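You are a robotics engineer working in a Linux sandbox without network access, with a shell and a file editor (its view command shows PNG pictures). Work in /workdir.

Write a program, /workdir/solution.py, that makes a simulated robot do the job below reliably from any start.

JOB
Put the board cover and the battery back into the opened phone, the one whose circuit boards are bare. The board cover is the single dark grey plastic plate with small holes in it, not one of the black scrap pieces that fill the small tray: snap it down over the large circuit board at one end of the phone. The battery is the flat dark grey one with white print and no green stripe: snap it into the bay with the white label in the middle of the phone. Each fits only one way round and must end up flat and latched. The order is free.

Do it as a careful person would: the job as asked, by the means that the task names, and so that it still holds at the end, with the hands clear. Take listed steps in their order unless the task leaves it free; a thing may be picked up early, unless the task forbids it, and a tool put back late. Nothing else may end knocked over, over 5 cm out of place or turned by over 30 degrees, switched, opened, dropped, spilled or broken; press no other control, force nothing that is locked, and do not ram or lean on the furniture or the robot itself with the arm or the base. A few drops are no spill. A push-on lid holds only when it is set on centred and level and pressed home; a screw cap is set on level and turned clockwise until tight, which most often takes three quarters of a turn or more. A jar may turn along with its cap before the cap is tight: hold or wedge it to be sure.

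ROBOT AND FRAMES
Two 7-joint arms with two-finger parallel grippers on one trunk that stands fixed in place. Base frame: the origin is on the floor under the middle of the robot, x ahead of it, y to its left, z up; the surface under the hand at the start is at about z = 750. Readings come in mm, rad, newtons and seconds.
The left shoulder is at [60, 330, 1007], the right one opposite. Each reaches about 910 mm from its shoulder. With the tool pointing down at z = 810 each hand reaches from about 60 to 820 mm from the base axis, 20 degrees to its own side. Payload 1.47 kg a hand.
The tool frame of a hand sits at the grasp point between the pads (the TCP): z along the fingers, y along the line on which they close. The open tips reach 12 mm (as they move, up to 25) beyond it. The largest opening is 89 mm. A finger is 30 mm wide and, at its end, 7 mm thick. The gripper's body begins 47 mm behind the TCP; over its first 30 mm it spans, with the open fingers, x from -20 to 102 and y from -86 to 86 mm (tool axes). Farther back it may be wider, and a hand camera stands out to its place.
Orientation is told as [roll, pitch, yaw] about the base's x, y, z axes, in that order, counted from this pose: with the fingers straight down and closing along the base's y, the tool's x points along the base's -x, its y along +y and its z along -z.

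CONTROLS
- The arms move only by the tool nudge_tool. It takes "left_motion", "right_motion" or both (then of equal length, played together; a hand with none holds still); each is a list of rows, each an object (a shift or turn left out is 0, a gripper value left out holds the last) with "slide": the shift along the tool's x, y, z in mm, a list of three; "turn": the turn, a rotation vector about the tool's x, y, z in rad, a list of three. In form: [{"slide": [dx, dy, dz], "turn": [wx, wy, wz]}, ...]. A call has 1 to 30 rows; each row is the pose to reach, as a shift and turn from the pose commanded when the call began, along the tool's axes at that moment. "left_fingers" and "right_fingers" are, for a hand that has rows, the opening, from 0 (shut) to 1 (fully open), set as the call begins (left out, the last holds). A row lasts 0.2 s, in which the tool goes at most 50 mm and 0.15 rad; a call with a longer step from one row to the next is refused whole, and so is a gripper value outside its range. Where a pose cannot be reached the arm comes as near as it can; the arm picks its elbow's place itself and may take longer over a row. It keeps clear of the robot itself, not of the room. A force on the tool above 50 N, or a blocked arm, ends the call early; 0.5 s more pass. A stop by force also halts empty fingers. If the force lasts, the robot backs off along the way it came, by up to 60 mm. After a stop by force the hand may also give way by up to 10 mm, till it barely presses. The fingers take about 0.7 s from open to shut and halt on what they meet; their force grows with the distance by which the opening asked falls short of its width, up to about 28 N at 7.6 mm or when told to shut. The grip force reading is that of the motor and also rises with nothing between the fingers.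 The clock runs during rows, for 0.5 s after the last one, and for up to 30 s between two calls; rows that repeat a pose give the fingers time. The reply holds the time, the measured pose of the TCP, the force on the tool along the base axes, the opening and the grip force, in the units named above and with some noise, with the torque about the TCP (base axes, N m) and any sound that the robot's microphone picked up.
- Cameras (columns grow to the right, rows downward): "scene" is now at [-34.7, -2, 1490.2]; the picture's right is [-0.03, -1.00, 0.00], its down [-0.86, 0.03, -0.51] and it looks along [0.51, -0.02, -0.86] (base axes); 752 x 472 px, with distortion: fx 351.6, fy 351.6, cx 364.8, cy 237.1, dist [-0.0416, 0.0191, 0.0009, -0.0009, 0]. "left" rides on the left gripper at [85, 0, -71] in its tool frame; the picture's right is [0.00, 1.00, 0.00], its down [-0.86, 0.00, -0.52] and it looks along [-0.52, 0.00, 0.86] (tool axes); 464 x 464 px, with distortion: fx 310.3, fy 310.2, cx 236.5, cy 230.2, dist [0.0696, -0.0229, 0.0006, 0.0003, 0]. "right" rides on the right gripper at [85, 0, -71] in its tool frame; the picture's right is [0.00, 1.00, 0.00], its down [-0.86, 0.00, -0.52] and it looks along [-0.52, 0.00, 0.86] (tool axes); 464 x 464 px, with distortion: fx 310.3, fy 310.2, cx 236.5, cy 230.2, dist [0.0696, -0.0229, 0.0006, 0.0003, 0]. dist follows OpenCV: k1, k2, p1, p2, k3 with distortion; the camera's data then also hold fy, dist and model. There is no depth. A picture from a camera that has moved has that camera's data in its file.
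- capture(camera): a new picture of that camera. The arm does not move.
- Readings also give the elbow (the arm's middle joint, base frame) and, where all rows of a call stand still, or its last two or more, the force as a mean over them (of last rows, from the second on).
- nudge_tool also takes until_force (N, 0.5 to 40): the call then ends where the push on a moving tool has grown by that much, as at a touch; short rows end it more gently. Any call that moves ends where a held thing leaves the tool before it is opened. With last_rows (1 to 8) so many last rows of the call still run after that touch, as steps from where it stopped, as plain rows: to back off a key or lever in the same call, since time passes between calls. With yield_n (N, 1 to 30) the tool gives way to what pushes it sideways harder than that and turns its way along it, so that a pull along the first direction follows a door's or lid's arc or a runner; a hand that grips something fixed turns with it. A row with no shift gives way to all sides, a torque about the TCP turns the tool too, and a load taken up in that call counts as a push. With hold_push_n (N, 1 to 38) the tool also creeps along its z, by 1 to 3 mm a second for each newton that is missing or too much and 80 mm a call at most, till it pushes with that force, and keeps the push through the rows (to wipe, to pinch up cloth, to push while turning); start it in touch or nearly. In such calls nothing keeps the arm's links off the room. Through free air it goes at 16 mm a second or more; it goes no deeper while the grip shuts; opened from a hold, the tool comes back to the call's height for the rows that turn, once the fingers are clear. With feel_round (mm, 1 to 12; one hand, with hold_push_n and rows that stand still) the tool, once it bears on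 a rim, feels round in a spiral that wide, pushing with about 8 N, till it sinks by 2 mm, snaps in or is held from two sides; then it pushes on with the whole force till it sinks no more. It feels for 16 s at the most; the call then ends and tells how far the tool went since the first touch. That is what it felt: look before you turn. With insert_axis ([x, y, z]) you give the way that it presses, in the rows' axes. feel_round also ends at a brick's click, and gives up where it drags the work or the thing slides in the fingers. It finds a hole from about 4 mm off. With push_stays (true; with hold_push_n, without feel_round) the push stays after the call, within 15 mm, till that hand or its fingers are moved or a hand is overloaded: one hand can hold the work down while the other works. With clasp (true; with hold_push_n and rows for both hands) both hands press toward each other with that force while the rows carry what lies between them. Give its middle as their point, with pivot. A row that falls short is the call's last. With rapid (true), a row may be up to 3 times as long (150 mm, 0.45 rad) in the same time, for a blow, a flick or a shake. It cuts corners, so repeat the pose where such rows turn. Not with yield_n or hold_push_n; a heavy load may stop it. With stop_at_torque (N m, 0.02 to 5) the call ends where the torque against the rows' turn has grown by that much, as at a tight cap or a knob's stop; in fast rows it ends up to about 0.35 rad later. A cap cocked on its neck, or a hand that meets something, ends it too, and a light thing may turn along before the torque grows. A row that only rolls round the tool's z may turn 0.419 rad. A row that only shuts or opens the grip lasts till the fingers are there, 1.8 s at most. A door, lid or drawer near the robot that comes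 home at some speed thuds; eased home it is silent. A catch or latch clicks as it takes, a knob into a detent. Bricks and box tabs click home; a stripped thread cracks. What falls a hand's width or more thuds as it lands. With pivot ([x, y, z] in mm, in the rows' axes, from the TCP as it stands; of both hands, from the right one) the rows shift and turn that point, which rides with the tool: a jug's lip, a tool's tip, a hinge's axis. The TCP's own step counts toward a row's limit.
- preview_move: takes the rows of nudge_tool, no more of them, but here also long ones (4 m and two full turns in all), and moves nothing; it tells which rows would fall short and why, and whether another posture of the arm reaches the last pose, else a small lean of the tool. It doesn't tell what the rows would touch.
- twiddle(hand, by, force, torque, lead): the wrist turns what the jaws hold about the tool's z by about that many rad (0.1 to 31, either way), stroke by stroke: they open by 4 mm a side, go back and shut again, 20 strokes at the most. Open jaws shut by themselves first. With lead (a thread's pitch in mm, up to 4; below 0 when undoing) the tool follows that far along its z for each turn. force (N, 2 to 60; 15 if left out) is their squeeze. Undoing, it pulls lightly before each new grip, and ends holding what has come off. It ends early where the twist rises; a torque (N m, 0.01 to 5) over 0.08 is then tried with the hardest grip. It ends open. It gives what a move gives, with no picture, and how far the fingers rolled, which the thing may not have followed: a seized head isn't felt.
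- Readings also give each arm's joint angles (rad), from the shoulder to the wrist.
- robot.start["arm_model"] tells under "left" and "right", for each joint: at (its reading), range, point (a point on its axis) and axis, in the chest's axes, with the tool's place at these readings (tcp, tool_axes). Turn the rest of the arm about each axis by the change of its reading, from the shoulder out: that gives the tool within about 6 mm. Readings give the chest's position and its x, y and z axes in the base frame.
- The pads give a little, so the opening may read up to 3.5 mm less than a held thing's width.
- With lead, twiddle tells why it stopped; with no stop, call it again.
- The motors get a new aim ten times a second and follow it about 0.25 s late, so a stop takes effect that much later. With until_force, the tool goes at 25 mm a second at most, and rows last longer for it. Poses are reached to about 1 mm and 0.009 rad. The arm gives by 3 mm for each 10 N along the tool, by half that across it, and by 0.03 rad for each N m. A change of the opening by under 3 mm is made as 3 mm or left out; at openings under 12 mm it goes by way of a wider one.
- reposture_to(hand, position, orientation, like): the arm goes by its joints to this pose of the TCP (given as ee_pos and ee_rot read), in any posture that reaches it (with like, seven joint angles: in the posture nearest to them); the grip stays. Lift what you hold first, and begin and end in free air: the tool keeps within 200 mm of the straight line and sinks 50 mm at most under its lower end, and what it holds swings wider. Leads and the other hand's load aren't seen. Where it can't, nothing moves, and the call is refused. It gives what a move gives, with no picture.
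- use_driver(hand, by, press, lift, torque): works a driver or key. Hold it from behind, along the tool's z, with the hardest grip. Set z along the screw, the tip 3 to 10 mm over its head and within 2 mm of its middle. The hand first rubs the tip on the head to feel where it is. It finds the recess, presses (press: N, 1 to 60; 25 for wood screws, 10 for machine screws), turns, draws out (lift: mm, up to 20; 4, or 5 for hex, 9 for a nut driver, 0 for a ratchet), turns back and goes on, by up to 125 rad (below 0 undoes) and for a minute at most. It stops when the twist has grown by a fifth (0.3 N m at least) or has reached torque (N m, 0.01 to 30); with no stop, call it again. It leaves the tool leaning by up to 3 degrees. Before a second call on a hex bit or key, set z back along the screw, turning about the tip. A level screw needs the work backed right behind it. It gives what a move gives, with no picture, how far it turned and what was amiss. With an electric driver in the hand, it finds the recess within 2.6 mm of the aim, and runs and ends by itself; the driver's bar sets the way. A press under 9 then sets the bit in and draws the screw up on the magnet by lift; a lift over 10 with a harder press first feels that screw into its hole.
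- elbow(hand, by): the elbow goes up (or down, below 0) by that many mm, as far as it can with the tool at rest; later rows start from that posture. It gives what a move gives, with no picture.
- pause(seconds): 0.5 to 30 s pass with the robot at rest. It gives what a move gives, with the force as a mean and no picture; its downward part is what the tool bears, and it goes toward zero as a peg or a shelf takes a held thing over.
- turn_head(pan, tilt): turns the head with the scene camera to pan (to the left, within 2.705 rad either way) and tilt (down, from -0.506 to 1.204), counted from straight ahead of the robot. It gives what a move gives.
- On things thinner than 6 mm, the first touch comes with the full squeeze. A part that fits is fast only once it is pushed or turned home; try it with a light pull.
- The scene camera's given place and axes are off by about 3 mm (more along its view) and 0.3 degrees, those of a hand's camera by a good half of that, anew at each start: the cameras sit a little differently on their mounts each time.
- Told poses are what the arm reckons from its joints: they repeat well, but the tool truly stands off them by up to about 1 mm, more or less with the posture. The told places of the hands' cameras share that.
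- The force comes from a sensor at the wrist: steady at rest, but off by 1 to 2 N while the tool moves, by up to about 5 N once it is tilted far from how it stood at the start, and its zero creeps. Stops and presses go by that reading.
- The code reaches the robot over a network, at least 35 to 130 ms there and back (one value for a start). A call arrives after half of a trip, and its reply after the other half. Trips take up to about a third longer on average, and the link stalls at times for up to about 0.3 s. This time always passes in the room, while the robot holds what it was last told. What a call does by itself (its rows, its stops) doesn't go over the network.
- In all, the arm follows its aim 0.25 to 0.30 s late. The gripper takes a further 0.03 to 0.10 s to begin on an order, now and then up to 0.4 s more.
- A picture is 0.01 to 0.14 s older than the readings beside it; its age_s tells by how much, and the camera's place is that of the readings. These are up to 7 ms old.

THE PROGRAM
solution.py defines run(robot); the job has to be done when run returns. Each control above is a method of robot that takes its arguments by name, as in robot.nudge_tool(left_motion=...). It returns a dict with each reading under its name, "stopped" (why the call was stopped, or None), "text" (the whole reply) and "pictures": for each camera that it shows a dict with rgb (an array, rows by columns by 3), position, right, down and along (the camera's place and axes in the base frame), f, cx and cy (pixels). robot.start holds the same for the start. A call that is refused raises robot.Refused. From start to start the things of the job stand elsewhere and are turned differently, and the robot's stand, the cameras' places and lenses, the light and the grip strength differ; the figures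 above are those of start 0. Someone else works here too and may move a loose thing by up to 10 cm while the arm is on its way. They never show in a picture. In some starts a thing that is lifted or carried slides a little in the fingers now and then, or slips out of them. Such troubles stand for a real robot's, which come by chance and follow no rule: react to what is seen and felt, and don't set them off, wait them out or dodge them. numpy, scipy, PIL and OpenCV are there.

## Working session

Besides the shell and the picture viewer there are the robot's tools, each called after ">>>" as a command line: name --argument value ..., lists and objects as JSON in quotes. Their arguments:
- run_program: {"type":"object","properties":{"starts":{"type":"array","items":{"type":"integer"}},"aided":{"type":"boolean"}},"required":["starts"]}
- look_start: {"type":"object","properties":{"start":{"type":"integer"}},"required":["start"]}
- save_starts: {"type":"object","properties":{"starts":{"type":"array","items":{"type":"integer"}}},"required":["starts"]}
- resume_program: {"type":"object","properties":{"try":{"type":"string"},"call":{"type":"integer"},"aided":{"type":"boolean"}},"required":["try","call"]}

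Start 0 reads:
clock: 0.0
left_ee_pos: [475.0, 286.7, 1020.6]
left_ee_rot: [-0.002, -0.002, 0.0]
left_force: [0.0, 0.0, 0.0]
left_wrist_torque: [0.0, 0.0, 0.0]
left_grip_width: 88.7
left_grasp_force: 0.0
left_joint angles: [1.316, -0.456, -1.025, 2.087, -0.398, 1.319, -2.7]
left_elbow: [77.1, 441.9, 1282.1]
right_ee_pos: [431.8, -165.9, 1041.6]
right_ee_rot: [0.0, 0.0, 0.0]
right_force: [0.0, 0.0, 0.0]
right_wrist_torque: [0.0, 0.0, 0.0]
right_grip_width: 88.7
right_grasp_force: 0.1
right_joint angles: [1.442, -0.41, -0.862, 2.072, -0.316, 1.356, -2.449]
right_elbow: [87.9, -420.1, 1288.9]
chest position: [0.1, -0.1, 1006.9]
chest axes: [[1.0, -0.0002, 0.0], [0.0002, 1.0, 0.0], [0.0, 0.0, 1.0]]
head pan, tilt: [-0.03, 1.037]
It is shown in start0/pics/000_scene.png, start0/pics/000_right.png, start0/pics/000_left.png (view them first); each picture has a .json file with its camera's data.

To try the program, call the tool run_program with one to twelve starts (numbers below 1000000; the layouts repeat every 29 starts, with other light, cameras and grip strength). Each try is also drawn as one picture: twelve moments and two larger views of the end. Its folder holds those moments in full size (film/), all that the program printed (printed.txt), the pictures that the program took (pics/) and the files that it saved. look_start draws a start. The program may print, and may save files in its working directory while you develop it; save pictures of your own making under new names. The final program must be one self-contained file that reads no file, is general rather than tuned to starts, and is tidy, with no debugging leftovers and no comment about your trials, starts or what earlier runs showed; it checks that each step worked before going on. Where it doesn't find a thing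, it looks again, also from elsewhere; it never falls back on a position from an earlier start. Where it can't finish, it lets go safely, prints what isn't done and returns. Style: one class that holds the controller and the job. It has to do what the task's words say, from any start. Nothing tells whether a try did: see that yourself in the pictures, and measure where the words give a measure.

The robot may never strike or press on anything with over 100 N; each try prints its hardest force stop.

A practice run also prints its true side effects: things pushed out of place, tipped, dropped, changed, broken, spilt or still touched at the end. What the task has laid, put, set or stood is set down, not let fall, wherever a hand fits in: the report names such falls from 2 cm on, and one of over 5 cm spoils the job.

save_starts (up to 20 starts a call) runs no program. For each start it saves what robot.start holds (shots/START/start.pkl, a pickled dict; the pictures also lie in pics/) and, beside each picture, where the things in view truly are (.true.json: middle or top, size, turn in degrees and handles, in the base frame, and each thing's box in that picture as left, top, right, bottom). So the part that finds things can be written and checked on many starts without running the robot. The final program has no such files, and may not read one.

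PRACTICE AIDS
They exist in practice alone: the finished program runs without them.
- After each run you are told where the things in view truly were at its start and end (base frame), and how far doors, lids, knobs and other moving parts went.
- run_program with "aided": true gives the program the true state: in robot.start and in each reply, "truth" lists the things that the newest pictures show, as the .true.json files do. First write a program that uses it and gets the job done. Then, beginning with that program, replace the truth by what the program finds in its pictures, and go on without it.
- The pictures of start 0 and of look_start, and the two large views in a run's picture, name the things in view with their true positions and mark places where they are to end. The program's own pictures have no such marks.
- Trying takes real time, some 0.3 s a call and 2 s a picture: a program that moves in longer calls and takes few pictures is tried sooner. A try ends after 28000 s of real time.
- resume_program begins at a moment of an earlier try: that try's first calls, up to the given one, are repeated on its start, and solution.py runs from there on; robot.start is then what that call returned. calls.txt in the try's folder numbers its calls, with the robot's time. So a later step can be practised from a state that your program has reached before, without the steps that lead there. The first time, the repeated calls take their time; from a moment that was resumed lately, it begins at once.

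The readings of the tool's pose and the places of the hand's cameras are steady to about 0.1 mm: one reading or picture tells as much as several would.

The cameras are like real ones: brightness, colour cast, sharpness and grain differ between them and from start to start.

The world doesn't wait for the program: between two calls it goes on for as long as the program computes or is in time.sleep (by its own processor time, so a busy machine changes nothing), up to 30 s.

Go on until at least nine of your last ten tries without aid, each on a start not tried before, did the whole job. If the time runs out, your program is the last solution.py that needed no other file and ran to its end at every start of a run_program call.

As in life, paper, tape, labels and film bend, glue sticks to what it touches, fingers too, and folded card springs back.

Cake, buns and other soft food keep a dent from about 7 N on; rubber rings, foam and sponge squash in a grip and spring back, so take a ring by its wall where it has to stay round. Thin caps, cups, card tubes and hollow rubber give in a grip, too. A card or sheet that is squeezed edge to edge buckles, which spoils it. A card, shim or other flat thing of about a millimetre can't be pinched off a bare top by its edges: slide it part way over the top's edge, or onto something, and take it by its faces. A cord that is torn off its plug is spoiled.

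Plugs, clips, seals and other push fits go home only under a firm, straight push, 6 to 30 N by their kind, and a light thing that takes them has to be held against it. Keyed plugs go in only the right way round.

```bash
cd /workdir; ls -laR . | head -50; cat start0/pics/*.json; nproc; free -g; python3 -c "import cv2, scipy, numpy; print(cv2.__version__, scipy.__version__, numpy.__version__)"
```

```text
.:
total 16
drwxr-xr-x  4 agent agent 4096 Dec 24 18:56 .
drwxr-xr-x 22 root  root  4096 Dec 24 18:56 ..
drwxr-xr-x  2 agent agent 4096 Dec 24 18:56 pics
drwxr-xr-x  3 agent agent 4096 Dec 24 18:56 start0

./pics:
total 8
drwxr-xr-x 2 agent agent 4096 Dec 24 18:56 .
drwxr-xr-x 4 agent agent 4096 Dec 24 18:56 ..

./start0:
total 12
drwxr-xr-x 3 agent agent 4096 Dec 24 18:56 .
drwxr-xr-x 4 agent agent 4096 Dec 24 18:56 ..
drwxr-xr-x 2 agent agent 4096 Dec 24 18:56 pics

./start0/pics:
total 1112
drwxr-xr-x 2 agent agent   4096 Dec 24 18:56 .
drwxr-xr-x 3 agent agent   4096 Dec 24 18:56 ..
-rw-r--r-- 1 agent agent    272 Jan  1  1970 000_left.json
-rw-r--r-- 1 agent agent 293610 Jan  1  1970 000_left.png
-rw-r--r-- 1 agent agent    274 Jan  1  1970 000_right.json
-rw-r--r-- 1 agent agent 319417 Jan  1  1970 000_right.png
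-rw-r--r-- 1 agent agent    274 Jan  1  1970 000_scene.json
-rw-r--r-- 1 agent agent 500621 Jan  1  1970 000_scene.png
{"position": [389.5, 286.8, 1092.7], "right": [0.0005, 1.0, -0.0013], "down": [0.8551, 0.0001, 0.5184], "along": [0.5184, -0.0013, -0.8551], "f": 310.3, "cx": 236.5, "cy": 230.2, "fy": 310.2, "dist": [0.0696, -0.0229, 0.0006, 0.0003, 0], "model": "radial", "age_s": 0.023}{"position": [346.4, -167.1, 1113.1], "right": [-0.0001, 1.0, -0.0003], "down": [0.8557, 0.0002, 0.5175], "along": [0.5175, -0.0002, -0.8557], "f": 310.3, "cx": 236.5, "cy": 230.2, "fy": 310.2, "dist": [0.0696, -0.0229, 0.0006, 0.0003, 0], "model": "radial", "age_s": 0.025}{"position": [-34.7, -2.0, 1490.2], "right": [-0.0306, -0.9995, 0.0], "down": [-0.8604, 0.0263, -0.509], "along": [0.5088, -0.0156, -0.8608], "f": 351.6, "cx": 364.8, "cy": 237.1, "fy": 351.6, "dist": [-0.0416, 0.0191, 0.0009, -0.0009, 0], "model": "radial", "age_s": 0.024}2
               total        used        free      shared  buff/cache   available
Mem:               3           0           3           0           0           3
Swap:              0           0           0
4.12.0 1.16.1 2.3.5
```

View /workdir/start0/pics/000_scene.png

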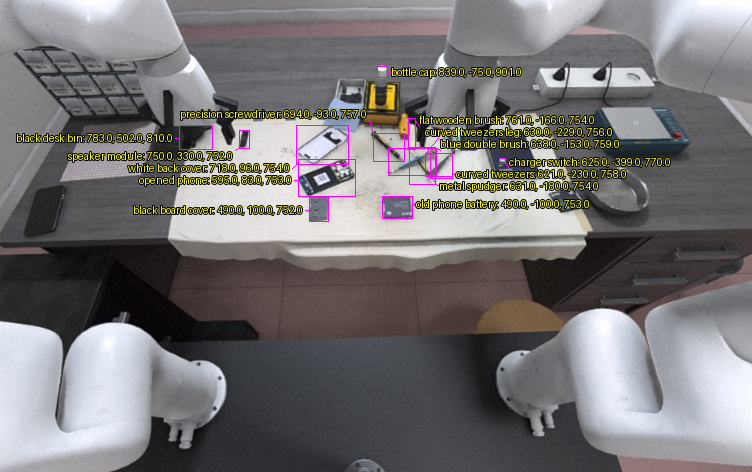

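View /workdir/start0/pics/000_right.png

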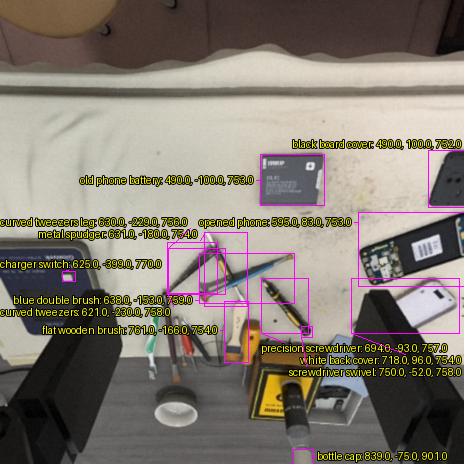

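View /workdir/start0/pics/000_left.png

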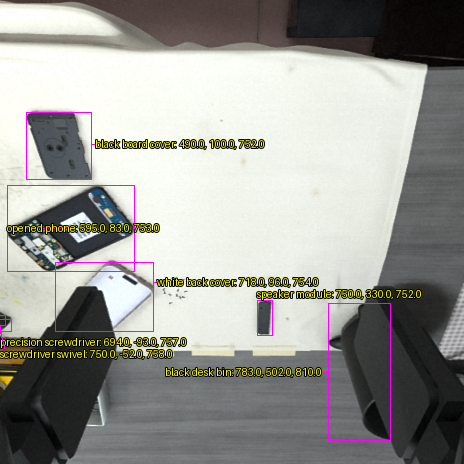

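>>> save_starts --starts '[0,1,2,3,4,5,6,7,8,9,10,11,12,13,14,15,16,17,18,19]'

```text
shots/0: start.pkl, pics/000_scene.true.json, pics/000_right.true.json, pics/000_left.true.json
shots/1: start.pkl, pics/000_scene.true.json, pics/000_right.true.json, pics/000_left.true.json
shots/2: start.pkl, pics/000_scene.true.json, pics/000_right.true.json, pics/000_left.true.json
shots/3: start.pkl, pics/000_scene.true.json, pics/000_right.true.json, pics/000_left.true.json
shots/4: start.pkl, pics/000_scene.true.json, pics/000_right.true.json, pics/000_left.true.json
shots/5: start.pkl, pics/000_scene.true.json, pics/000_right.true.json, pics/000_left.true.json
shots/6: start.pkl, pics/000_scene.true.json, pics/000_right.true.json, pics/000_left.true.json
shots/7: start.pkl, pics/000_scene.true.json, pics/000_right.true.json, pics/000_left.true.json
shots/8: start.pkl, pics/000_scene.true.json, pics/000_right.true.json, pics/000_left.true.json
shots/9: start.pkl, pics/000_scene.true.json, pics/000_right.true.json, pics/000_left.true.json
shots/10: start.pkl, pics/000_scene.true.json, pics/000_right.true.json, pics/000_left.true.json
shots/11: start.pkl, pics/000_scene.true.json, pics/000_right.true.json, pics/000_left.true.json
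shots/12: start.pkl, pics/000_scene.true.json, pics/000_right.true.json, pics/000_left.true.json
shots/13: start.pkl, pics/000_scene.true.json, pics/000_right.true.json, pics/000_left.true.json
shots/14: start.pkl, pics/000_scene.true.json, pics/000_right.true.json, pics/000_left.true.json
shots/15: start.pkl, pics/000_scene.true.json, pics/000_right.true.json, pics/000_left.true.json
shots/16: start.pkl, pics/000_scene.true.json, pics/000_right.true.json, pics/000_left.true.json
shots/17: start.pkl, pics/000_scene.true.json, pics/000_right.true.json, pics/000_left.true.json
shots/18: start.pkl, pics/000_scene.true.json, pics/000_right.true.json, pics/000_left.true.json
shots/19: start.pkl, pics/000_scene.true.json, pics/000_right.true.json, pics/000_left.true.json
```

```bash
cd /workdir; ls -R shots | head -30; cat shots/0/pics/*scene*.true.json
```

```text
shots:
0
1
10
11
12
13
14
15
16
17
18
19
2
3
4
5
6
7
8
9

shots/0:
pics
start.pkl

shots/0/pics:
000_left.json
000_left.png
000_left.true.json
{"time_s": 0.0, "things": [{"name": "opened phone", "centre": [595.0, 83.0, 753.0], "size": [142.0, 72.0, 6.0], "yaw": 116.0, "tilt": 0, "foot_top_z": [750.0, 756.0], "box": [298, 159, 355, 196]}, {"name": "old phone battery", "centre": [490.0, -100.0, 753.0], "size": [73.0, 64.0, 5.0], "yaw": 90.0, "tilt": 0, "foot_top_z": [750.0, 755.0], "box": [382, 196, 412, 218]}, {"name": "black board cover", "centre": [490.0, 100.0, 752.0], "size": [48.0, 70.0, 4.0], "yaw": 90.0, "tilt": 0, "foot_top_z": [750.0, 754.0], "box": [309, 197, 328, 221]}, {"name": "metal spudger", "centre": [631.0, -180.0, 754.0], "size": [146.0, 11.0, 6.0], "yaw": -158.0, "tilt": 1, "foot_top_z": [749.0, 758.0], "box": [409, 147, 435, 184]}, {"name": "blue double brush", "centre": [638.0, -153.0, 759.0],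 "size": [152.0, 27.0, 8.0], "yaw": -63.0, "tilt": 6, "foot_top_z": [748.0, 770.0], "box": [388, 148, 436, 175]}, {"name": "curved tweezers", "centre": [621.0, -230.0, 758.0], "size": [128.0, 6.0, 15.0], "yaw": 138.0, "tilt": 11, "foot_top_z": [748.0, 768.0], "box": [430, 153, 452, 178]}, {"name": "curved tweezers leg", "centre": [630.0, -229.0, 756.0], "moves": "turns", "axis": [-0.1, -0.16, 0.98], "pivot": [661.0, -261.0, 754.0], "now": -0.0, "shut_open": [0.0, 6.0], "box": [425, 153, 452, 176]}, {"name": "speaker module", "centre": [750.0, 330.0, 752.0], "size": [19.0, 69.0, 3.0], "yaw": -90.0, "tilt": 0, "foot_top_z": [750.0, 753.0], "box": [239, 130, 249, 148]}, {"name": "precision screwdriver", "centre": [694.0, -93.0, 757.0], "size": [128.0, 14.0, 14.0], "yaw": -144.0, "tilt": 1, "foot_top_z": [749.0, 765.0], "box": [373, 133, 404, 161]}, {"name": "charger switch", "centre": [625.0, -399.0, 770.0], "handles": [[625.0, -399.0, 772.0]], "moves": "slides", "axis": [0.01, -1.0, 0.0], "now": 0.0, "shut_open": [0.0, 14.0], "box": [499, 158, 505, 163]}, {"name": "white back cover", "centre": [718.0, 96.0, 754.0], "size": [146.0, 76.0, 8.0], "yaw": 136.0, "tilt": 180, "foot_top_z": [750.0, 758.0], "box": [296, 125, 348, 164]}, {"name": "flat wooden brush", "centre": [761.0, -166.0, 754.0], "size": [140.0, 25.0, 6.0], "yaw": -7.0, "tilt": 1, "foot_top_z": [749.0, 758.0], "box": [408, 118, 415, 149]}, {"name": "bottle cap", "centre": [839.0, -75.0, 901.0], "size": [24.0, 24.0, 18.0], "yaw": -90.0, "tilt": 0, "foot_top_z": [892.0, 910.0], "box": [377, 66, 387, 77]}, {"name": "black desk bin", "centre": [783.0, 502.0, 810.0], "size": [134.0, 125.0, 120.0], "yaw": -90.0, "tilt": 0, "foot_top_z": [749.0, 870.0], "box": [179, 125, 212, 149]}, {"name": "screwdriver swivel", "centre":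 [750.0, -52.0, 758.0], "moves": "turns", "axis": [-0.81, -0.59, -0.02], "pivot": [753.0, -51.0, 758.0], "now": 0.0, "shut_open": [0.0, 360.0]}]}
```

>>> save_starts --starts '[20,21,22,23,24,25,26,27,28]'

```text
shots/20: start.pkl, pics/000_scene.true.json, pics/000_right.true.json, pics/000_left.true.json
shots/21: start.pkl, pics/000_scene.true.json, pics/000_right.true.json, pics/000_left.true.json
shots/22: start.pkl, pics/000_scene.true.json, pics/000_right.true.json, pics/000_left.true.json
shots/23: start.pkl, pics/000_scene.true.json, pics/000_right.true.json, pics/000_left.true.json
shots/24: start.pkl, pics/000_scene.true.json, pics/000_right.true.json, pics/000_left.true.json
shots/25: start.pkl, pics/000_scene.true.json, pics/000_right.true.json, pics/000_left.true.json
shots/26: start.pkl, pics/000_scene.true.json, pics/000_right.true.json, pics/000_left.true.json
shots/27: start.pkl, pics/000_scene.true.json, pics/000_right.true.json, pics/000_left.true.json
shots/28: start.pkl, pics/000_scene.true.json, pics/000_right.true.json, pics/000_left.true.json
```

```bash
cd /workdir; cat > /tmp/a.py <<'E'
import json,pickle,glob
for s in range(29):
    try: t=json.load(open(f'shots/{s}/pics/000_scene.true.json'))
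    except Exception as e: print(s,e); continue
    d={x['name']:x for x in t['things']}
    st=pickle.load(open(f'shots/{s}/start.pkl','rb'))
    print(s,[ (n[:9],d[n]['centre'],d[n]['yaw'],d[n]['tilt']) for n in ['opened phone','old phone battery','black board cover'] if n in d], len(d))
st=pickle.load(open(f'shots/0/start.pkl','rb'))
for k,v in st.items():
    if k!='pictures': print(k,v)
print(st['pictures']['left'].keys())
E
python3 /tmp/a.py
```

```text
0 [('opened ph', [595.0, 83.0, 753.0], 116.0, 0), ('old phone', [490.0, -100.0, 753.0], 90.0, 0), ('black boa', [490.0, 100.0, 752.0], 90.0, 0)] 15
1 [('opened ph', [670.0, -10.0, 753.0], -78.0, 0), ('old phone', [540.0, -150.0, 753.0], 90.0, 0), ('black boa', [540.0, 50.0, 752.0], 90.0, 0)] 16
2 [('opened ph', [625.0, 9.0, 753.0], -86.0, 0), ('old phone', [540.0, -100.0, 753.0], 90.0, 0), ('black boa', [540.0, 100.0, 752.0], 90.0, 0)] 16
3 [('opened ph', [651.0, 53.0, 753.0], 94.0, 0), ('old phone', [540.0, -100.0, 753.0], 90.0, 0), ('black boa', [540.0, 100.0, 752.0], 90.0, 0)] 10
4 [('opened ph', [507.0, -65.0, 753.0], -177.0, 0), ('old phone', [490.0, -150.0, 753.0], 90.0, 0), ('black boa', [490.0, 50.0, 752.0], 90.0, 0)] 16
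5 [('opened ph', [664.0, 36.0, 753.0], 90.0, 0), ('old phone', [540.0, -100.0, 753.0], 90.0, 0), ('black boa', [540.0, 100.0, 752.0], 90.0, 0)] 16
6 [('opened ph', [656.0, 54.0, 753.0], 0.0, 0), ('old phone', [590.0, -50.0, 753.0], 90.0, 0), ('black boa', [590.0, 150.0, 752.0], 90.0, 0)] 16
7 [('opened ph', [568.0, 115.0, 753.0], -92.0, 0), ('old phone', [490.0, -50.0, 753.0], 90.0, 0), ('black boa', [490.0, 150.0, 752.0], 90.0, 0)] 16
8 [('opened ph', [659.0, 33.0, 753.0], 177.0, 0), ('old phone', [590.0, -100.0, 753.0], 90.0, 0), ('black boa', [590.0, 100.0, 752.0], 90.0, 0)] 7
9 [('opened ph', [602.0, 55.0, 753.0], 1.0, 0), ('old phone', [490.0, -50.0, 753.0], 90.0, 0), ('black boa', [490.0, 150.0, 752.0], 90.0, 0)] 16
10 [('opened ph', [589.0, -6.0, 753.0], 172.0, 0), ('old phone', [540.0, -100.0, 753.0], 90.0, 0), ('black boa', [540.0, 100.0, 752.0], 90.0, 0)] 16
11 [('opened ph', [562.0, 65.0, 753.0], -14.0, 0), ('old phone', [490.0, -50.0, 753.0], 90.0, 0), ('black boa', [490.0, 150.0, 752.0], 90.0, 0)] 16
12 [('opened ph', [662.0, -8.0, 753.0], -133.0, 0), ('old phone', [540.0, -150.0, 753.0], 90.0, 0), ('black boa', [540.0, 50.0, 752.0], 90.0, 0)] 16
13 [('opened ph', [656.0, 44.0, 753.0], 140.0, 0), ('old phone', [540.0, -100.0, 753.0], 90.0, 0), ('black boa', [540.0, 100.0, 752.0], 90.0, 0)] 10
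14 [('opened ph', [662.0, 14.0, 753.0], 12.0, 0), ('old phone', [540.0, -100.0, 753.0], 90.0, 0), ('black boa', [540.0, 100.0, 752.0], 90.0, 0)] 16
15 [('opened ph', [654.0, 41.0, 753.0], 10.0, 0), ('old phone', [540.0, -100.0, 753.0], 90.0, 0), ('black boa', [540.0, 100.0, 752.0], 90.0, 0)] 16
16 [('opened ph', [609.0, -17.0, 753.0], 160.0, 0), ('old phone', [490.0, -150.0, 753.0], 90.0, 0), ('black boa', [490.0, 50.0, 752.0], 90.0, 0)] 16
17 [('opened ph', [631.0, -35.0, 753.0], 90.0, 0), ('old phone', [540.0, -150.0, 753.0], 90.0, 0), ('black boa', [540.0, 50.0, 752.0], 90.0, 0)] 15
18 [('opened ph', [618.0, 128.0, 753.0], -92.0, 0), ('old phone', [540.0, -50.0, 753.0], 90.0, 0)] 16
19 [('opened ph', [659.0, -15.0, 753.0], 31.0, 0), ('old phone', [540.0, -150.0, 753.0], 90.0, 0), ('black boa', [540.0, 50.0, 752.0], 90.0, 0)] 16
20 [('opened ph', [531.0, -42.0, 753.0], 29.0, 0), ('old phone', [490.0, -150.0, 753.0], 90.0, 0), ('black boa', [490.0, 50.0, 752.0], 90.0, 0)] 16
21 [('opened ph', [587.0, 12.0, 753.0], -169.0, 0), ('old phone', [540.0, -100.0, 753.0], 90.0, 0), ('black boa', [540.0, 100.0, 752.0], 90.0, 0)] 16
22 [('opened ph', [557.0, 13.0, 753.0], -171.0, 0), ('old phone', [540.0, -100.0, 753.0], 90.0, 0), ('black boa', [540.0, 100.0, 752.0], 90.0, 0)] 16
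23 [('opened ph', [591.0, -38.0, 753.0], 7.0, 0), ('old phone', [490.0, -150.0, 753.0], 90.0, 0), ('black boa', [490.0, 50.0, 752.0], 90.0, 0)] 16
24 [('opened ph', [606.0, 82.0, 753.0], -180.0, 0), ('old phone', [490.0, -50.0, 753.0], 90.0, 0), ('black boa', [490.0, 150.0, 752.0], 90.0, 0)] 16
25 [('opened ph', [534.0, -14.0, 753.0], 3.0, 0), ('old phone', [490.0, -100.0, 753.0], 90.0, 0), ('black boa', [490.0, 100.0, 752.0], 90.0, 0)] 16
26 [('opened ph', [643.0, 20.0, 753.0], -11.0, 0), ('old phone', [540.0, -100.0, 753.0], 90.0, 0), ('black boa', [540.0, 100.0, 752.0], 90.0, 0)] 9
27 [('opened ph', [596.0, 42.0, 753.0], -94.0, 0), ('old phone', [490.0, -100.0, 753.0], 90.0, 0), ('black boa', [490.0, 100.0, 752.0], 90.0, 0)] 16
28 [('opened ph', [618.0, -17.0, 753.0], 91.0, 0), ('old phone', [540.0, -150.0, 753.0], 90.0, 0), ('black boa', [540.0, 50.0, 752.0], 90.0, 0)] 12
stopped None
text clock: 0.0
left_ee_pos: [475.0, 286.7, 1020.6]
left_ee_rot: [-0.002, -0.002, 0.0]
left_force: [0.0, 0.0, 0.0]
left_wrist_torque: [0.0, 0.0, 0.0]
left_grip_width: 88.7
left_grasp_force: 0.0
left_joint angles: [1.316, -0.456, -1.025, 2.087, -0.398, 1.319, -2.7]
left_elbow: [77.1, 441.9, 1282.1]
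right_ee_pos: [431.8, -165.9, 1041.6]
right_ee_rot: [0.0, 0.0, 0.0]
right_force: [0.0, 0.0, 0.0]
right_wrist_torque: [0.0, 0.0, 0.0]
right_grip_width: 88.7
right_grasp_force: 0.1
right_joint angles: [1.442, -0.41, -0.862, 2.072, -0.316, 1.356, -2.449]
right_elbow: [87.9, -420.1, 1288.9]
chest position: [0.1, -0.1, 1006.9]
chest axes: [[1.0, -0.0002, 0.0], [0.0002, 1.0, 0.0], [0.0, 0.0, 1.0]]
head pan, tilt: [-0.03, 1.037]
clock 0.0
left_ee_pos [475.0, 286.7, 1020.6]
left_ee_rot [-0.002, -0.002, 0.0]
left_force [0.0, 0.0, 0.0]
left_wrist_torque [0.0, 0.0, 0.0]
left_grip_width 88.7
left_grasp_force 0.0
left_joint angles [1.316, -0.456, -1.025, 2.087, -0.398, 1.319, -2.7]
left_elbow [77.1, 441.9, 1282.1]
right_ee_pos [431.8, -165.9, 1041.6]
right_ee_rot [0.0, 0.0, 0.0]
right_force [0.0, 0.0, 0.0]
right_wrist_torque [0.0, 0.0, 0.0]
right_grip_width 88.7
right_grasp_force 0.1
right_joint angles [1.442, -0.41, -0.862, 2.072, -0.316, 1.356, -2.449]
right_elbow [87.9, -420.1, 1288.9]
chest position [0.1, -0.1, 1006.9]
chest axes [[1.0, -0.0002, 0.0], [0.0002, 1.0, 0.0], [0.0, 0.0, 1.0]]
head pan, tilt [-0.03, 1.037]
arm_model {'left': {'at': [1.31563, -0.45501, -1.02451, 2.08811, -0.39776, 1.32034, -2.69933], 'range': [[-3.05433, 3.05433], [-2.02458, 2.05949], [-3.05433, 3.05433], [-0.05236, 3.15905], [-3.05433, 3.05433], [-1.65806, 3.10669], [-3.05433, 3.05433]], 'point': [[60.0, 330.0, 0.0], [60.0, 330.0, 0.0], [27.5, 454.6, 263.2], [77.1, 442.2, 275.2], [405.8, 319.6, 260.3], [405.8, 319.6, 260.3], [474.7, 286.9, 163.4]], 'axis': [[0.0, 0.0, -1.0], [0.9676, 0.2524, 0.0], [0.1109, -0.4253, -0.8982], [0.309, 0.8738, -0.3755], [-0.8758, 0.4154, 0.2457], [0.4285, 0.9035, -0.0001], [-0.002, 0.0011, 1.0]], 'slides': [False, False, False, False, False, False, False], 'tcp': [475.0,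 286.7, 13.6], 'tool_axes': [[-1.0, 0.0005, -0.002], [0.0005, 1.0, -0.0011], [0.002, -0.0011, -1.0]]}, 'right': {'at': [1.44199, -0.4098, -0.86132, 2.0724, -0.31521, 1.35542, -2.4487], 'range': [[-3.05433, 3.05433], [-2.02458, 2.05949], [-3.05433, 3.05433], [-0.05236, 3.15905], [-3.05433, 3.05433], [-1.65806, 3.10669], [-3.05433, 3.05433]], 'point': [[60.0, -330.0, 0.0], [60.0, -330.0, 0.0], [45.0, -445.8, 268.7], [88.5, -419.8, 282.4], [373.4, -214.4, 281.3], [373.4, -214.4, 281.3], [431.9, -165.9, 184.3]], 'axis': [[0.0, 0.0, 1.0], [-0.9917, 0.1284, 0.0], [-0.0511, -0.3951, 0.9172], [-0.5567, 0.7738, 0.3022], [0.7516, 0.6241, -0.2135], [-0.639, 0.7692, -0.0006], [0.0005, -0.0003, -1.0]], 'slides': [False, False, False, False, False, False, False], 'tcp': [432.0, -165.9, 34.5], 'tool_axes': [[-1.0, -0.0003, -0.0005], [-0.0003, 1.0, -0.0003], [0.0005, -0.0003, -1.0]]}}
dict_keys(['position', 'right', 'down', 'along', 'f', 'cx', 'cy', 'fy', 'dist', 'model', 'age_s', 'rgb'])
```

```bash
cd /workdir; mkdir -p v; cat > /tmp/a.py <<'E'
import cv2, numpy as np
ims=[]
for s in range(29):
    im=cv2.imread(f'shots/{s}/pics/000_scene.png')[40:300,160:560].copy()
    cv2.putText(im,str(s),(5,20),0,0.7,(0,0,255),2)
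    ims.append(im)
ims.append(ims[0]*0)
for k in range(2):
    sub=ims[k*15:k*15+15]
    cv2.imwrite(f'v/m{k}.png',np.vstack([np.hstack(sub[i*3:i*3+3]) for i in range(5)]))
E
python3 /tmp/a.py
```

```text
(no output)
```

View /workdir/v/m0.png

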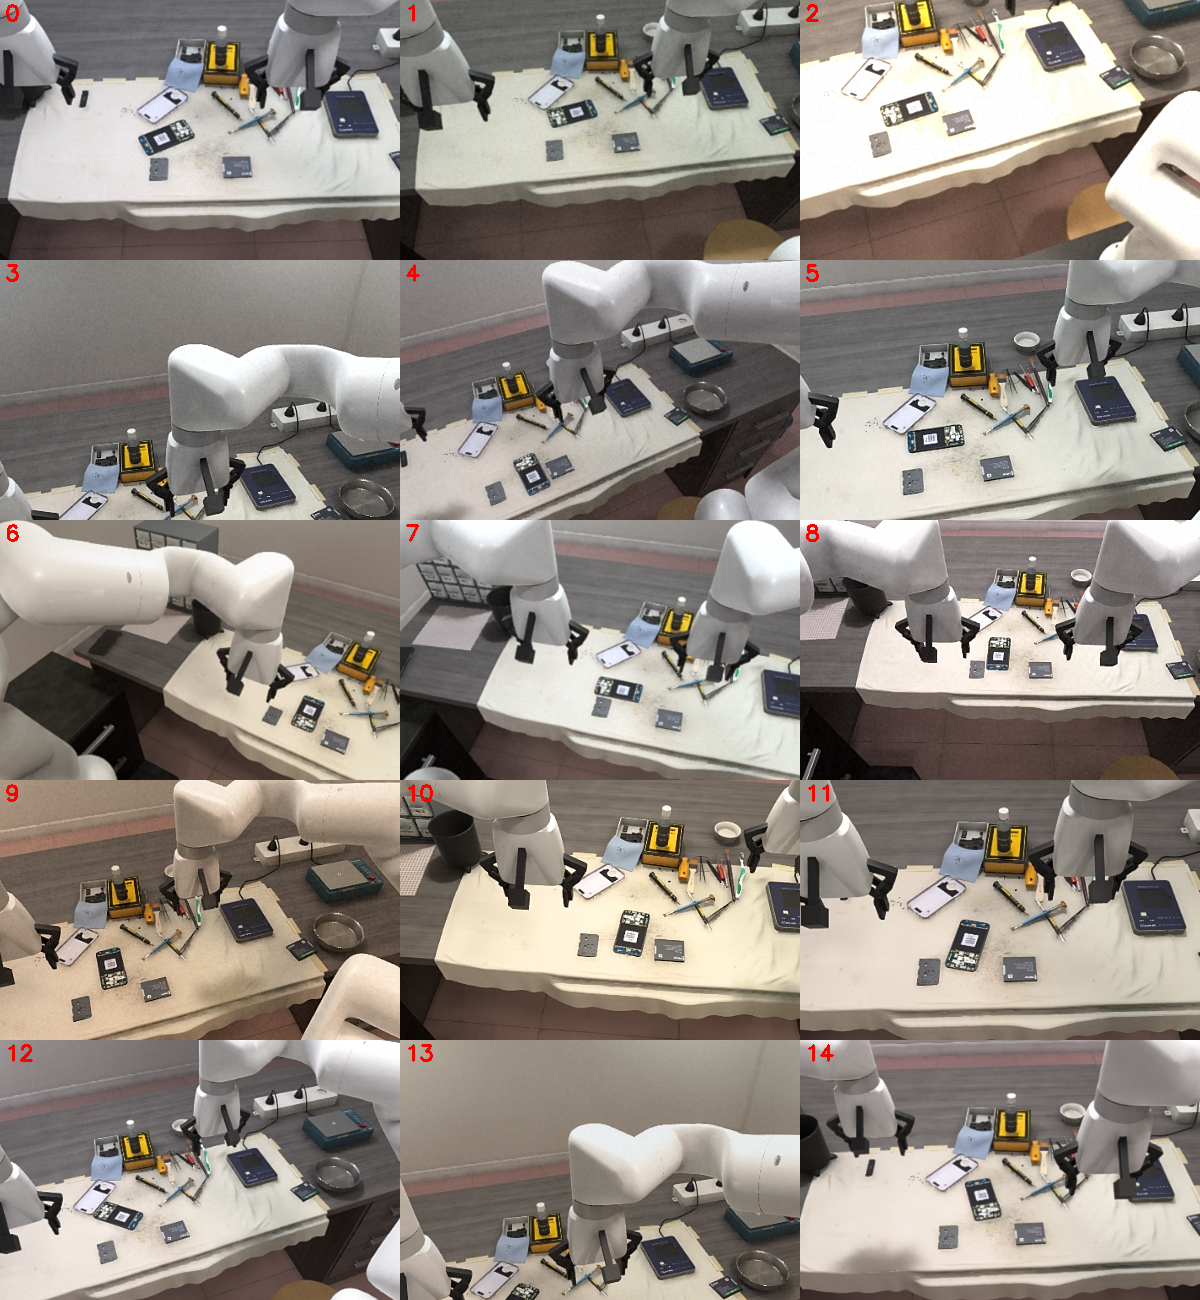

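View /workdir/v/m1.png

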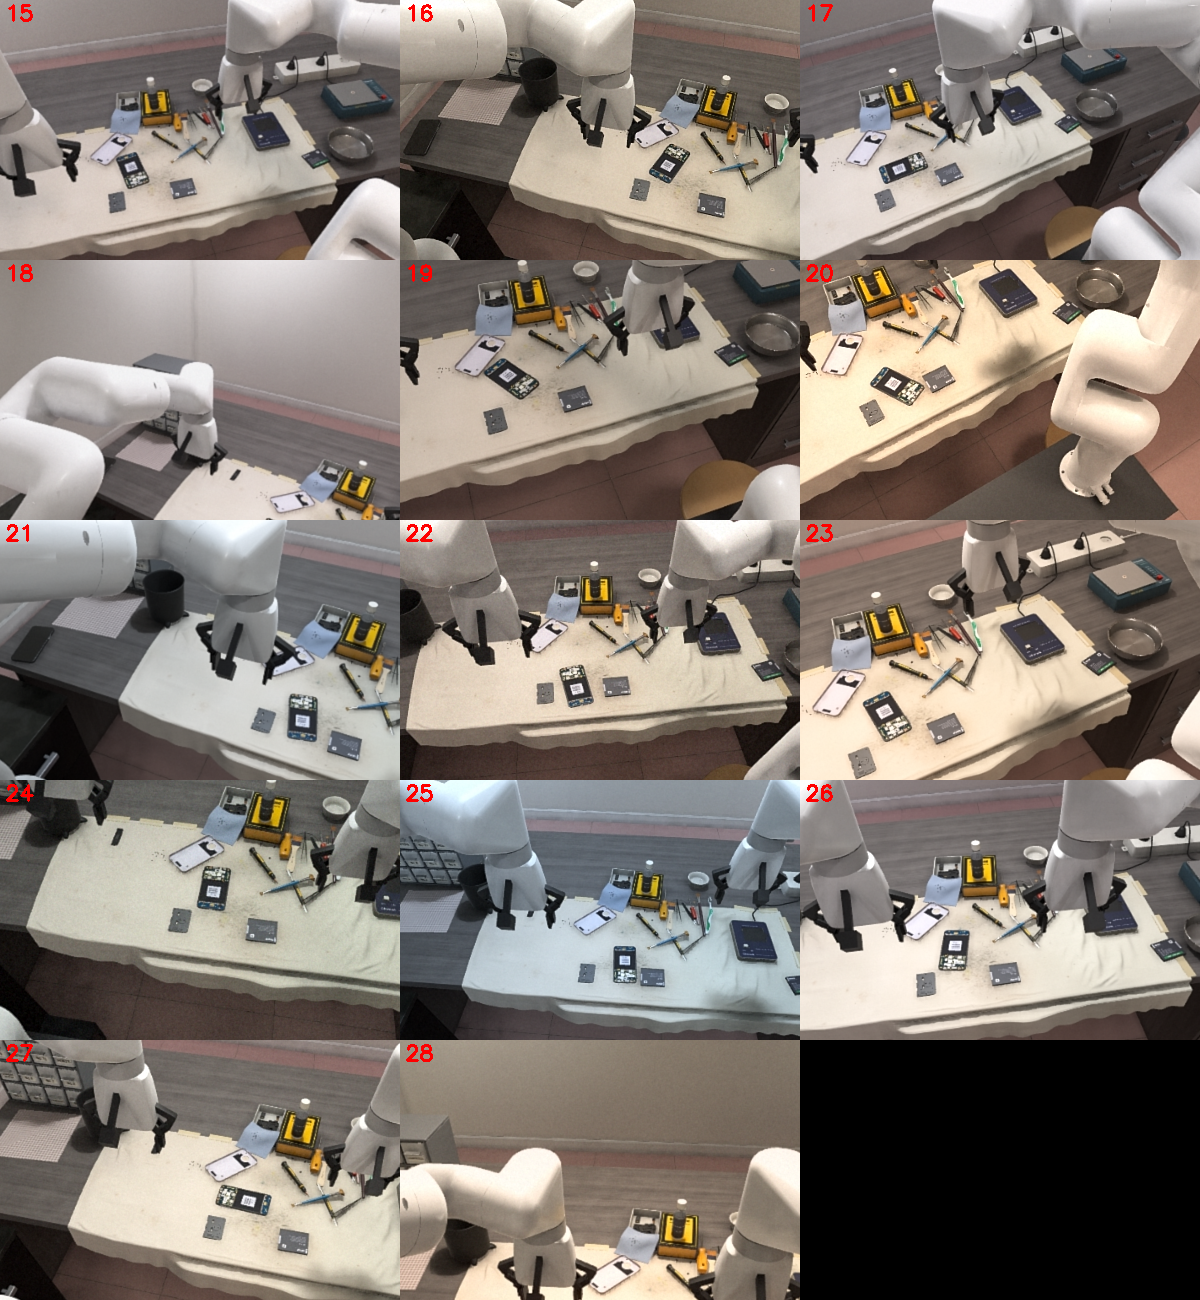

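```bash
cd /workdir; cat > lib0.py <<'E'
import numpy as np, cv2, pickle
from scipy.spatial.transform import Rotation as Rot
R0=np.diag([-1.,1.,-1.])
def rot_of(rpy): return Rot.from_euler('xyz',rpy).as_matrix()@R0
def down(yaw,pitch=0.): return Rot.from_euler('z',yaw).as_matrix()@Rot.from_euler('y',pitch).as_matrix()@R0
class B:
    def __init__(s,robot):
        s.r=robot; s.last=robot.start; s.n=0
        s.cmd={h:s.pose(h) for h in('left','right')}
    def pose(s,h): return np.array(s.last[h+'_ee_pos']),rot_of(s.last[h+'_ee_rot'])
    def move(s,h,p,R=None,fingers=None,step=40.,hold=0,**kw):
        p0,Ra=s.cmd[h]
        if R is None: R=Ra
        d=Ra.T@(np.array(p,float)-p0); w=Rot.from_matrix(Ra.T@R).as_rotvec()
        n=int(max(1,np.ceil(np.linalg.norm(d)/step),np.ceil(np.linalg.norm(w)/0.14)))
        rows=[{'slide':list(d*(i+1)/n),'turn':list(w*(i+1)/n)} for i in range(n)]
        rows+=[rows[-1]]*hold
        a={h+'_motion':rows}
        if fingers is not None: a[h+'_fingers']=fingers
        s.last=s.r.nudge_tool(**a,**kw)
        s.cmd[h]=(np.array(p,float),R) if not s.last['stopped'] else s.pose(h)
        print('move',h,np.round(p,1),'->',s.last[h+'_ee_pos'],s.last[h+'_ee_rot'],'F',s.last[h+'_force'],'w',s.last[h+'_grip_width'],s.last['stopped'],list(s.last['pictures']) if 'pictures' in s.last else None)
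        return s.last
    def snap(s,cam,name):
        r=s.r.capture(camera=cam)
        pickle.dump(r,open(f'{name}.pkl','wb'))
        return r
E
cat > /tmp/body.py <<'E'
def run(robot):
    b=B(robot)
    T={t['name']:t for t in robot.start['truth']}
    print(robot.start['truth'][:3])
    tilt=np.arctan2(0.5175,0.8557)
    def camat(h,xy,height,yaw,name):
        R=down(yaw,tilt)
        cam=np.array([xy[0],xy[1],750+height])
        p=cam-R@np.array([85,0,-71.])
        r=b.move(h,p,R,hold=2)
        b.snap(h,name)
        return r
    c=T['black board cover']['centre']; ph=T['opened phone']['centre']; ba=T['old phone battery']['centre']
    r=camat('left',c,250,0,'c_hi')
    print(r['text'])
    camat('left',c,150,0,'c_lo')
    camat('left',ph,250,0,'p_hi')
    camat('left',ph,150,np.radians(26),'p_lo')
    camat('left',ba,150,0,'b_lo')
E
cat lib0.py /tmp/body.py > solution.py
```

```text
(no output)
```

>>> run_program --starts '[0]' --aided true

```text
start 0: the program ran to its end; ended at 10 s after 10 calls; force stops 0; side effects: phone is still touched; picture: runs/003_start0/film.png
truly, at the start (base frame, mm): opened phone middle [595.0, 83.0, 753.0], turned 116.0 degrees; old phone battery middle [490.0, -100.0, 753.0], turned 90.0 degrees; black board cover middle [490.0, 100.0, 752.0], turned 90.0 degrees; metal spudger middle [631.0, -180.0, 754.0], turned -158.0 degrees; blue double brush middle [638.0, -153.0, 759.0], turned -63.0 degrees; curved tweezers middle [621.0, -230.0, 758.0], turned 138.0 degrees; curved tweezers leg middle [630.0, -229.0, 756.0], turned to -0.0 degrees (shut 0.0, open 6.0); speaker module middle [750.0, 330.0, 752.0], turned -90.0 degrees; precision screwdriver middle [694.0, -93.0, 757.0], turned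 -144.0 degrees; charger switch middle [625.0, -399.0, 770.0], slid to 0.0 (shut 0.0, open 14.0); white back cover middle [718.0, 96.0, 754.0], turned 136.0 degrees; flat wooden brush middle [761.0, -166.0, 754.0], turned -7.0 degrees; bottle cap middle [839.0, -75.0, 901.0], turned -90.0 degrees; black desk bin middle [783.0, 502.0, 810.0], turned -90.0 degrees; screwdriver swivel middle [750.0, -52.0, 758.0], turned to 0.0 degrees (shut 0.0, open 360.0)
truly, at the end (base frame, mm): opened phone middle [491.0, -111.0, 753.0], turned 94.0 degrees; phone power key middle [530.0, -141.0, 753.0], slid to -0.0 (shut 0.0, open 1.0); old phone battery middle [425.0, -143.0, 753.0], turned 94.0 degrees; metal spudger middle [631.0, -180.0, 754.0], turned -158.0 degrees; blue double brush middle [638.0, -153.0, 759.0], turned -63.0 degrees; black board cover middle [479.0, 96.0, 752.0], turned 78.0 degrees; curved tweezers leg middle [630.0, -229.0, 756.0], turned to -0.0 degrees (shut 0.0, open 6.0); curved tweezers middle [621.0, -230.0, 758.0], turned 138.0 degrees; flat wooden brush middle [761.0, -166.0, 754.0], turned -7.0 degrees; big yellow screwdriver middle [820.0, -147.0, 758.0], turned -6.0 degrees; white back cover middle [718.0, 96.0, 754.0], turned 136.0 degrees; straight tweezers leg middle [793.0, -191.0, 756.0], turned to -0.0 degrees (shut 0.0, open 8.0); straight tweezers middle [786.0, -199.0, 756.0], turned 180.0 degrees; broad tweezers leg middle [787.0, -232.0, 756.0], turned to -0.0 degrees (shut 0.0, open 4.0); broad tweezers middle [782.0, -234.0, 752.0], turned -159.0 degrees; small speckled brush middle [786.0, -261.0, 753.0], turned 2.0 degrees
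truly, parts that move: curved tweezers leg turns from 0 (shut) to 6 (open) degrees: -0 at the start, -0 to -0 on the way, -0 at the end; charger switch slides from 0 (shut) to 14 (open) mm: 0 at the start, 0 to 0 on the way, 0 at the end; screwdriver swivel turns from 0 (shut) to 360 (open) degrees: 0 at the start, 0 to 0 on the way, 0 at the end; phone power key slides from 0 (shut) to 1 (open) mm: -0 at the start, -0 to -0 on the way, -0 at the end; long volume key slides from 0 (shut) to 1 (open) mm: -0 at the start, -0 to -0 on the way, -0 at the end; straight tweezers leg turns from 0 (shut) to 8 (open) degrees: -0 at the start, -0 to -0 on the way, -0 at the end; broad tweezers leg turns from 0 (shut) to 4 (open) degrees: -0 at the start, -0 to -0 on the way, -0 at the end
[{'name': 'opened phone', 'centre': [595.0, 83.0, 753.0], 'size': [142.0, 72.0, 6.0], 'yaw': 116.0, 'tilt': 0, 'foot_top_z': [750.0, 756.0]}, {'name': 'old phone battery', 'centre': [490.0, -100.0, 753.0], 'size': [73.0, 64.0, 5.0], 'yaw': 90.0, 'tilt': 0, 'foot_top_z': [750.0, 755.0]}, {'name': 'black board cover', 'centre': [490.0, 100.0, 752.0], 'size': [48.0, 70.0, 4.0], 'yaw': 90.0, 'tilt': 0, 'foot_top_z': [750.0, 754.0]}]
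move left [526.  100.  895.3] -> [525.6, 99.8, 895.1] [-0.002, 0.546, -0.002] F [-0.6, 0.2, 0.0] w 88.7 None []
clock: 2.3
left_ee_pos: [525.6, 99.8, 895.1]
left_ee_rot: [-0.002, 0.546, -0.002]
left_force: [-0.6, 0.2, 0.0]
left_mean force: [-0.37, -0.49, 0.07]
left_wrist_torque: [0.0, -0.06, 0.03]
left_grip_width: 88.7
left_grasp_force: 0.1
left_joint angles: [0.756, 0.763, -0.611, 1.265, 0.508, 1.784, -3.005]
left_elbow: [251.0, 191.1, 1189.0]
right_ee_pos: [431.8, -165.9, 1041.5]
right_ee_rot: [0.0, 0.0, 0.0]
right_force: [-0.1, 0.4, -0.2]
right_mean force: [0.0, 0.06, 0.28]
right_wrist_torque: [-0.05, -0.02, 0.0]
right_grip_width: 88.7
right_grasp_force: 0.0
right_joint angles: [1.442, -0.41, -0.86, 2.073, -0.316, 1.356, -2.449]
right_elbow: [87.9, -420.1, 1288.9]
left joints allow a turn about the tool's z of: [0.175, -6.283]
chest position: [0.1, -0.1, 1006.9]
chest axes: [[1.0, 0.0, 0.0], [0.0, 1.0, 0.0], [0.0, 0.0, 1.0]]
head pan, tilt: [-0.03, 1.037]
move left [526.  100.  795.3] -> [525.7, 99.9, 794.8] [-0.002, 0.546, 0.0] F [-0.3, 0.4, 0.0] w 88.7 None []
move left [631.   83.  895.3] -> [596.7, 88.4, 862.8] [0.002, 0.541, 0.0] F [-0.5, 0.2, -0.3] w 88.7 None []
move left [627.3  98.8 795.3] -> [595.5, 103.6, 772.8] [-0.009, 0.536, 0.448] F [-2.8, 1.1, 17.4] w 89.3 None []
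move left [ 526.  -100.   795.3] -> [495.9, -92.7, 772.6] [0.005, 0.531, 0.01] F [1.8, 3.9, 16.2] w 89.6 None []
```

```bash
cd /workdir; ls -R runs/003_start0; cat runs/003_start0/calls.txt | cut -c1-400
```

```text
runs/003_start0:
b_lo.pkl
c_hi.pkl
c_lo.pkl
calls.txt
film
film.png
p_hi.pkl
p_lo.pkl
pics
printed.txt
solution.py

runs/003_start0/film:
00_0s.png
01_0s.png
02_0s.png
03_6s.png
04_6s.png
05_6s.png
06_6s.png
07_6s.png
08_6s.png
09_10s.png
10_10s.png
11_10s.png

runs/003_start0/pics:
000_left.json
000_left.png
000_right.json
000_right.png
000_scene.json
000_scene.png
002_left.json
002_left.png
004_left.json
004_left.png
007_left.json
007_left.png
009_left.json
009_left.png
011_left.json
011_left.png
1 2.3 s nudge_tool
2 2.4 s capture
3 4.1 s nudge_tool
4 4.2 s capture
5 5.5 s nudge_tool
6 5.6 s capture
7 7.5 s nudge_tool
8 7.6 s capture
9 9.9 s nudge_tool
10 10.0 s capture
```

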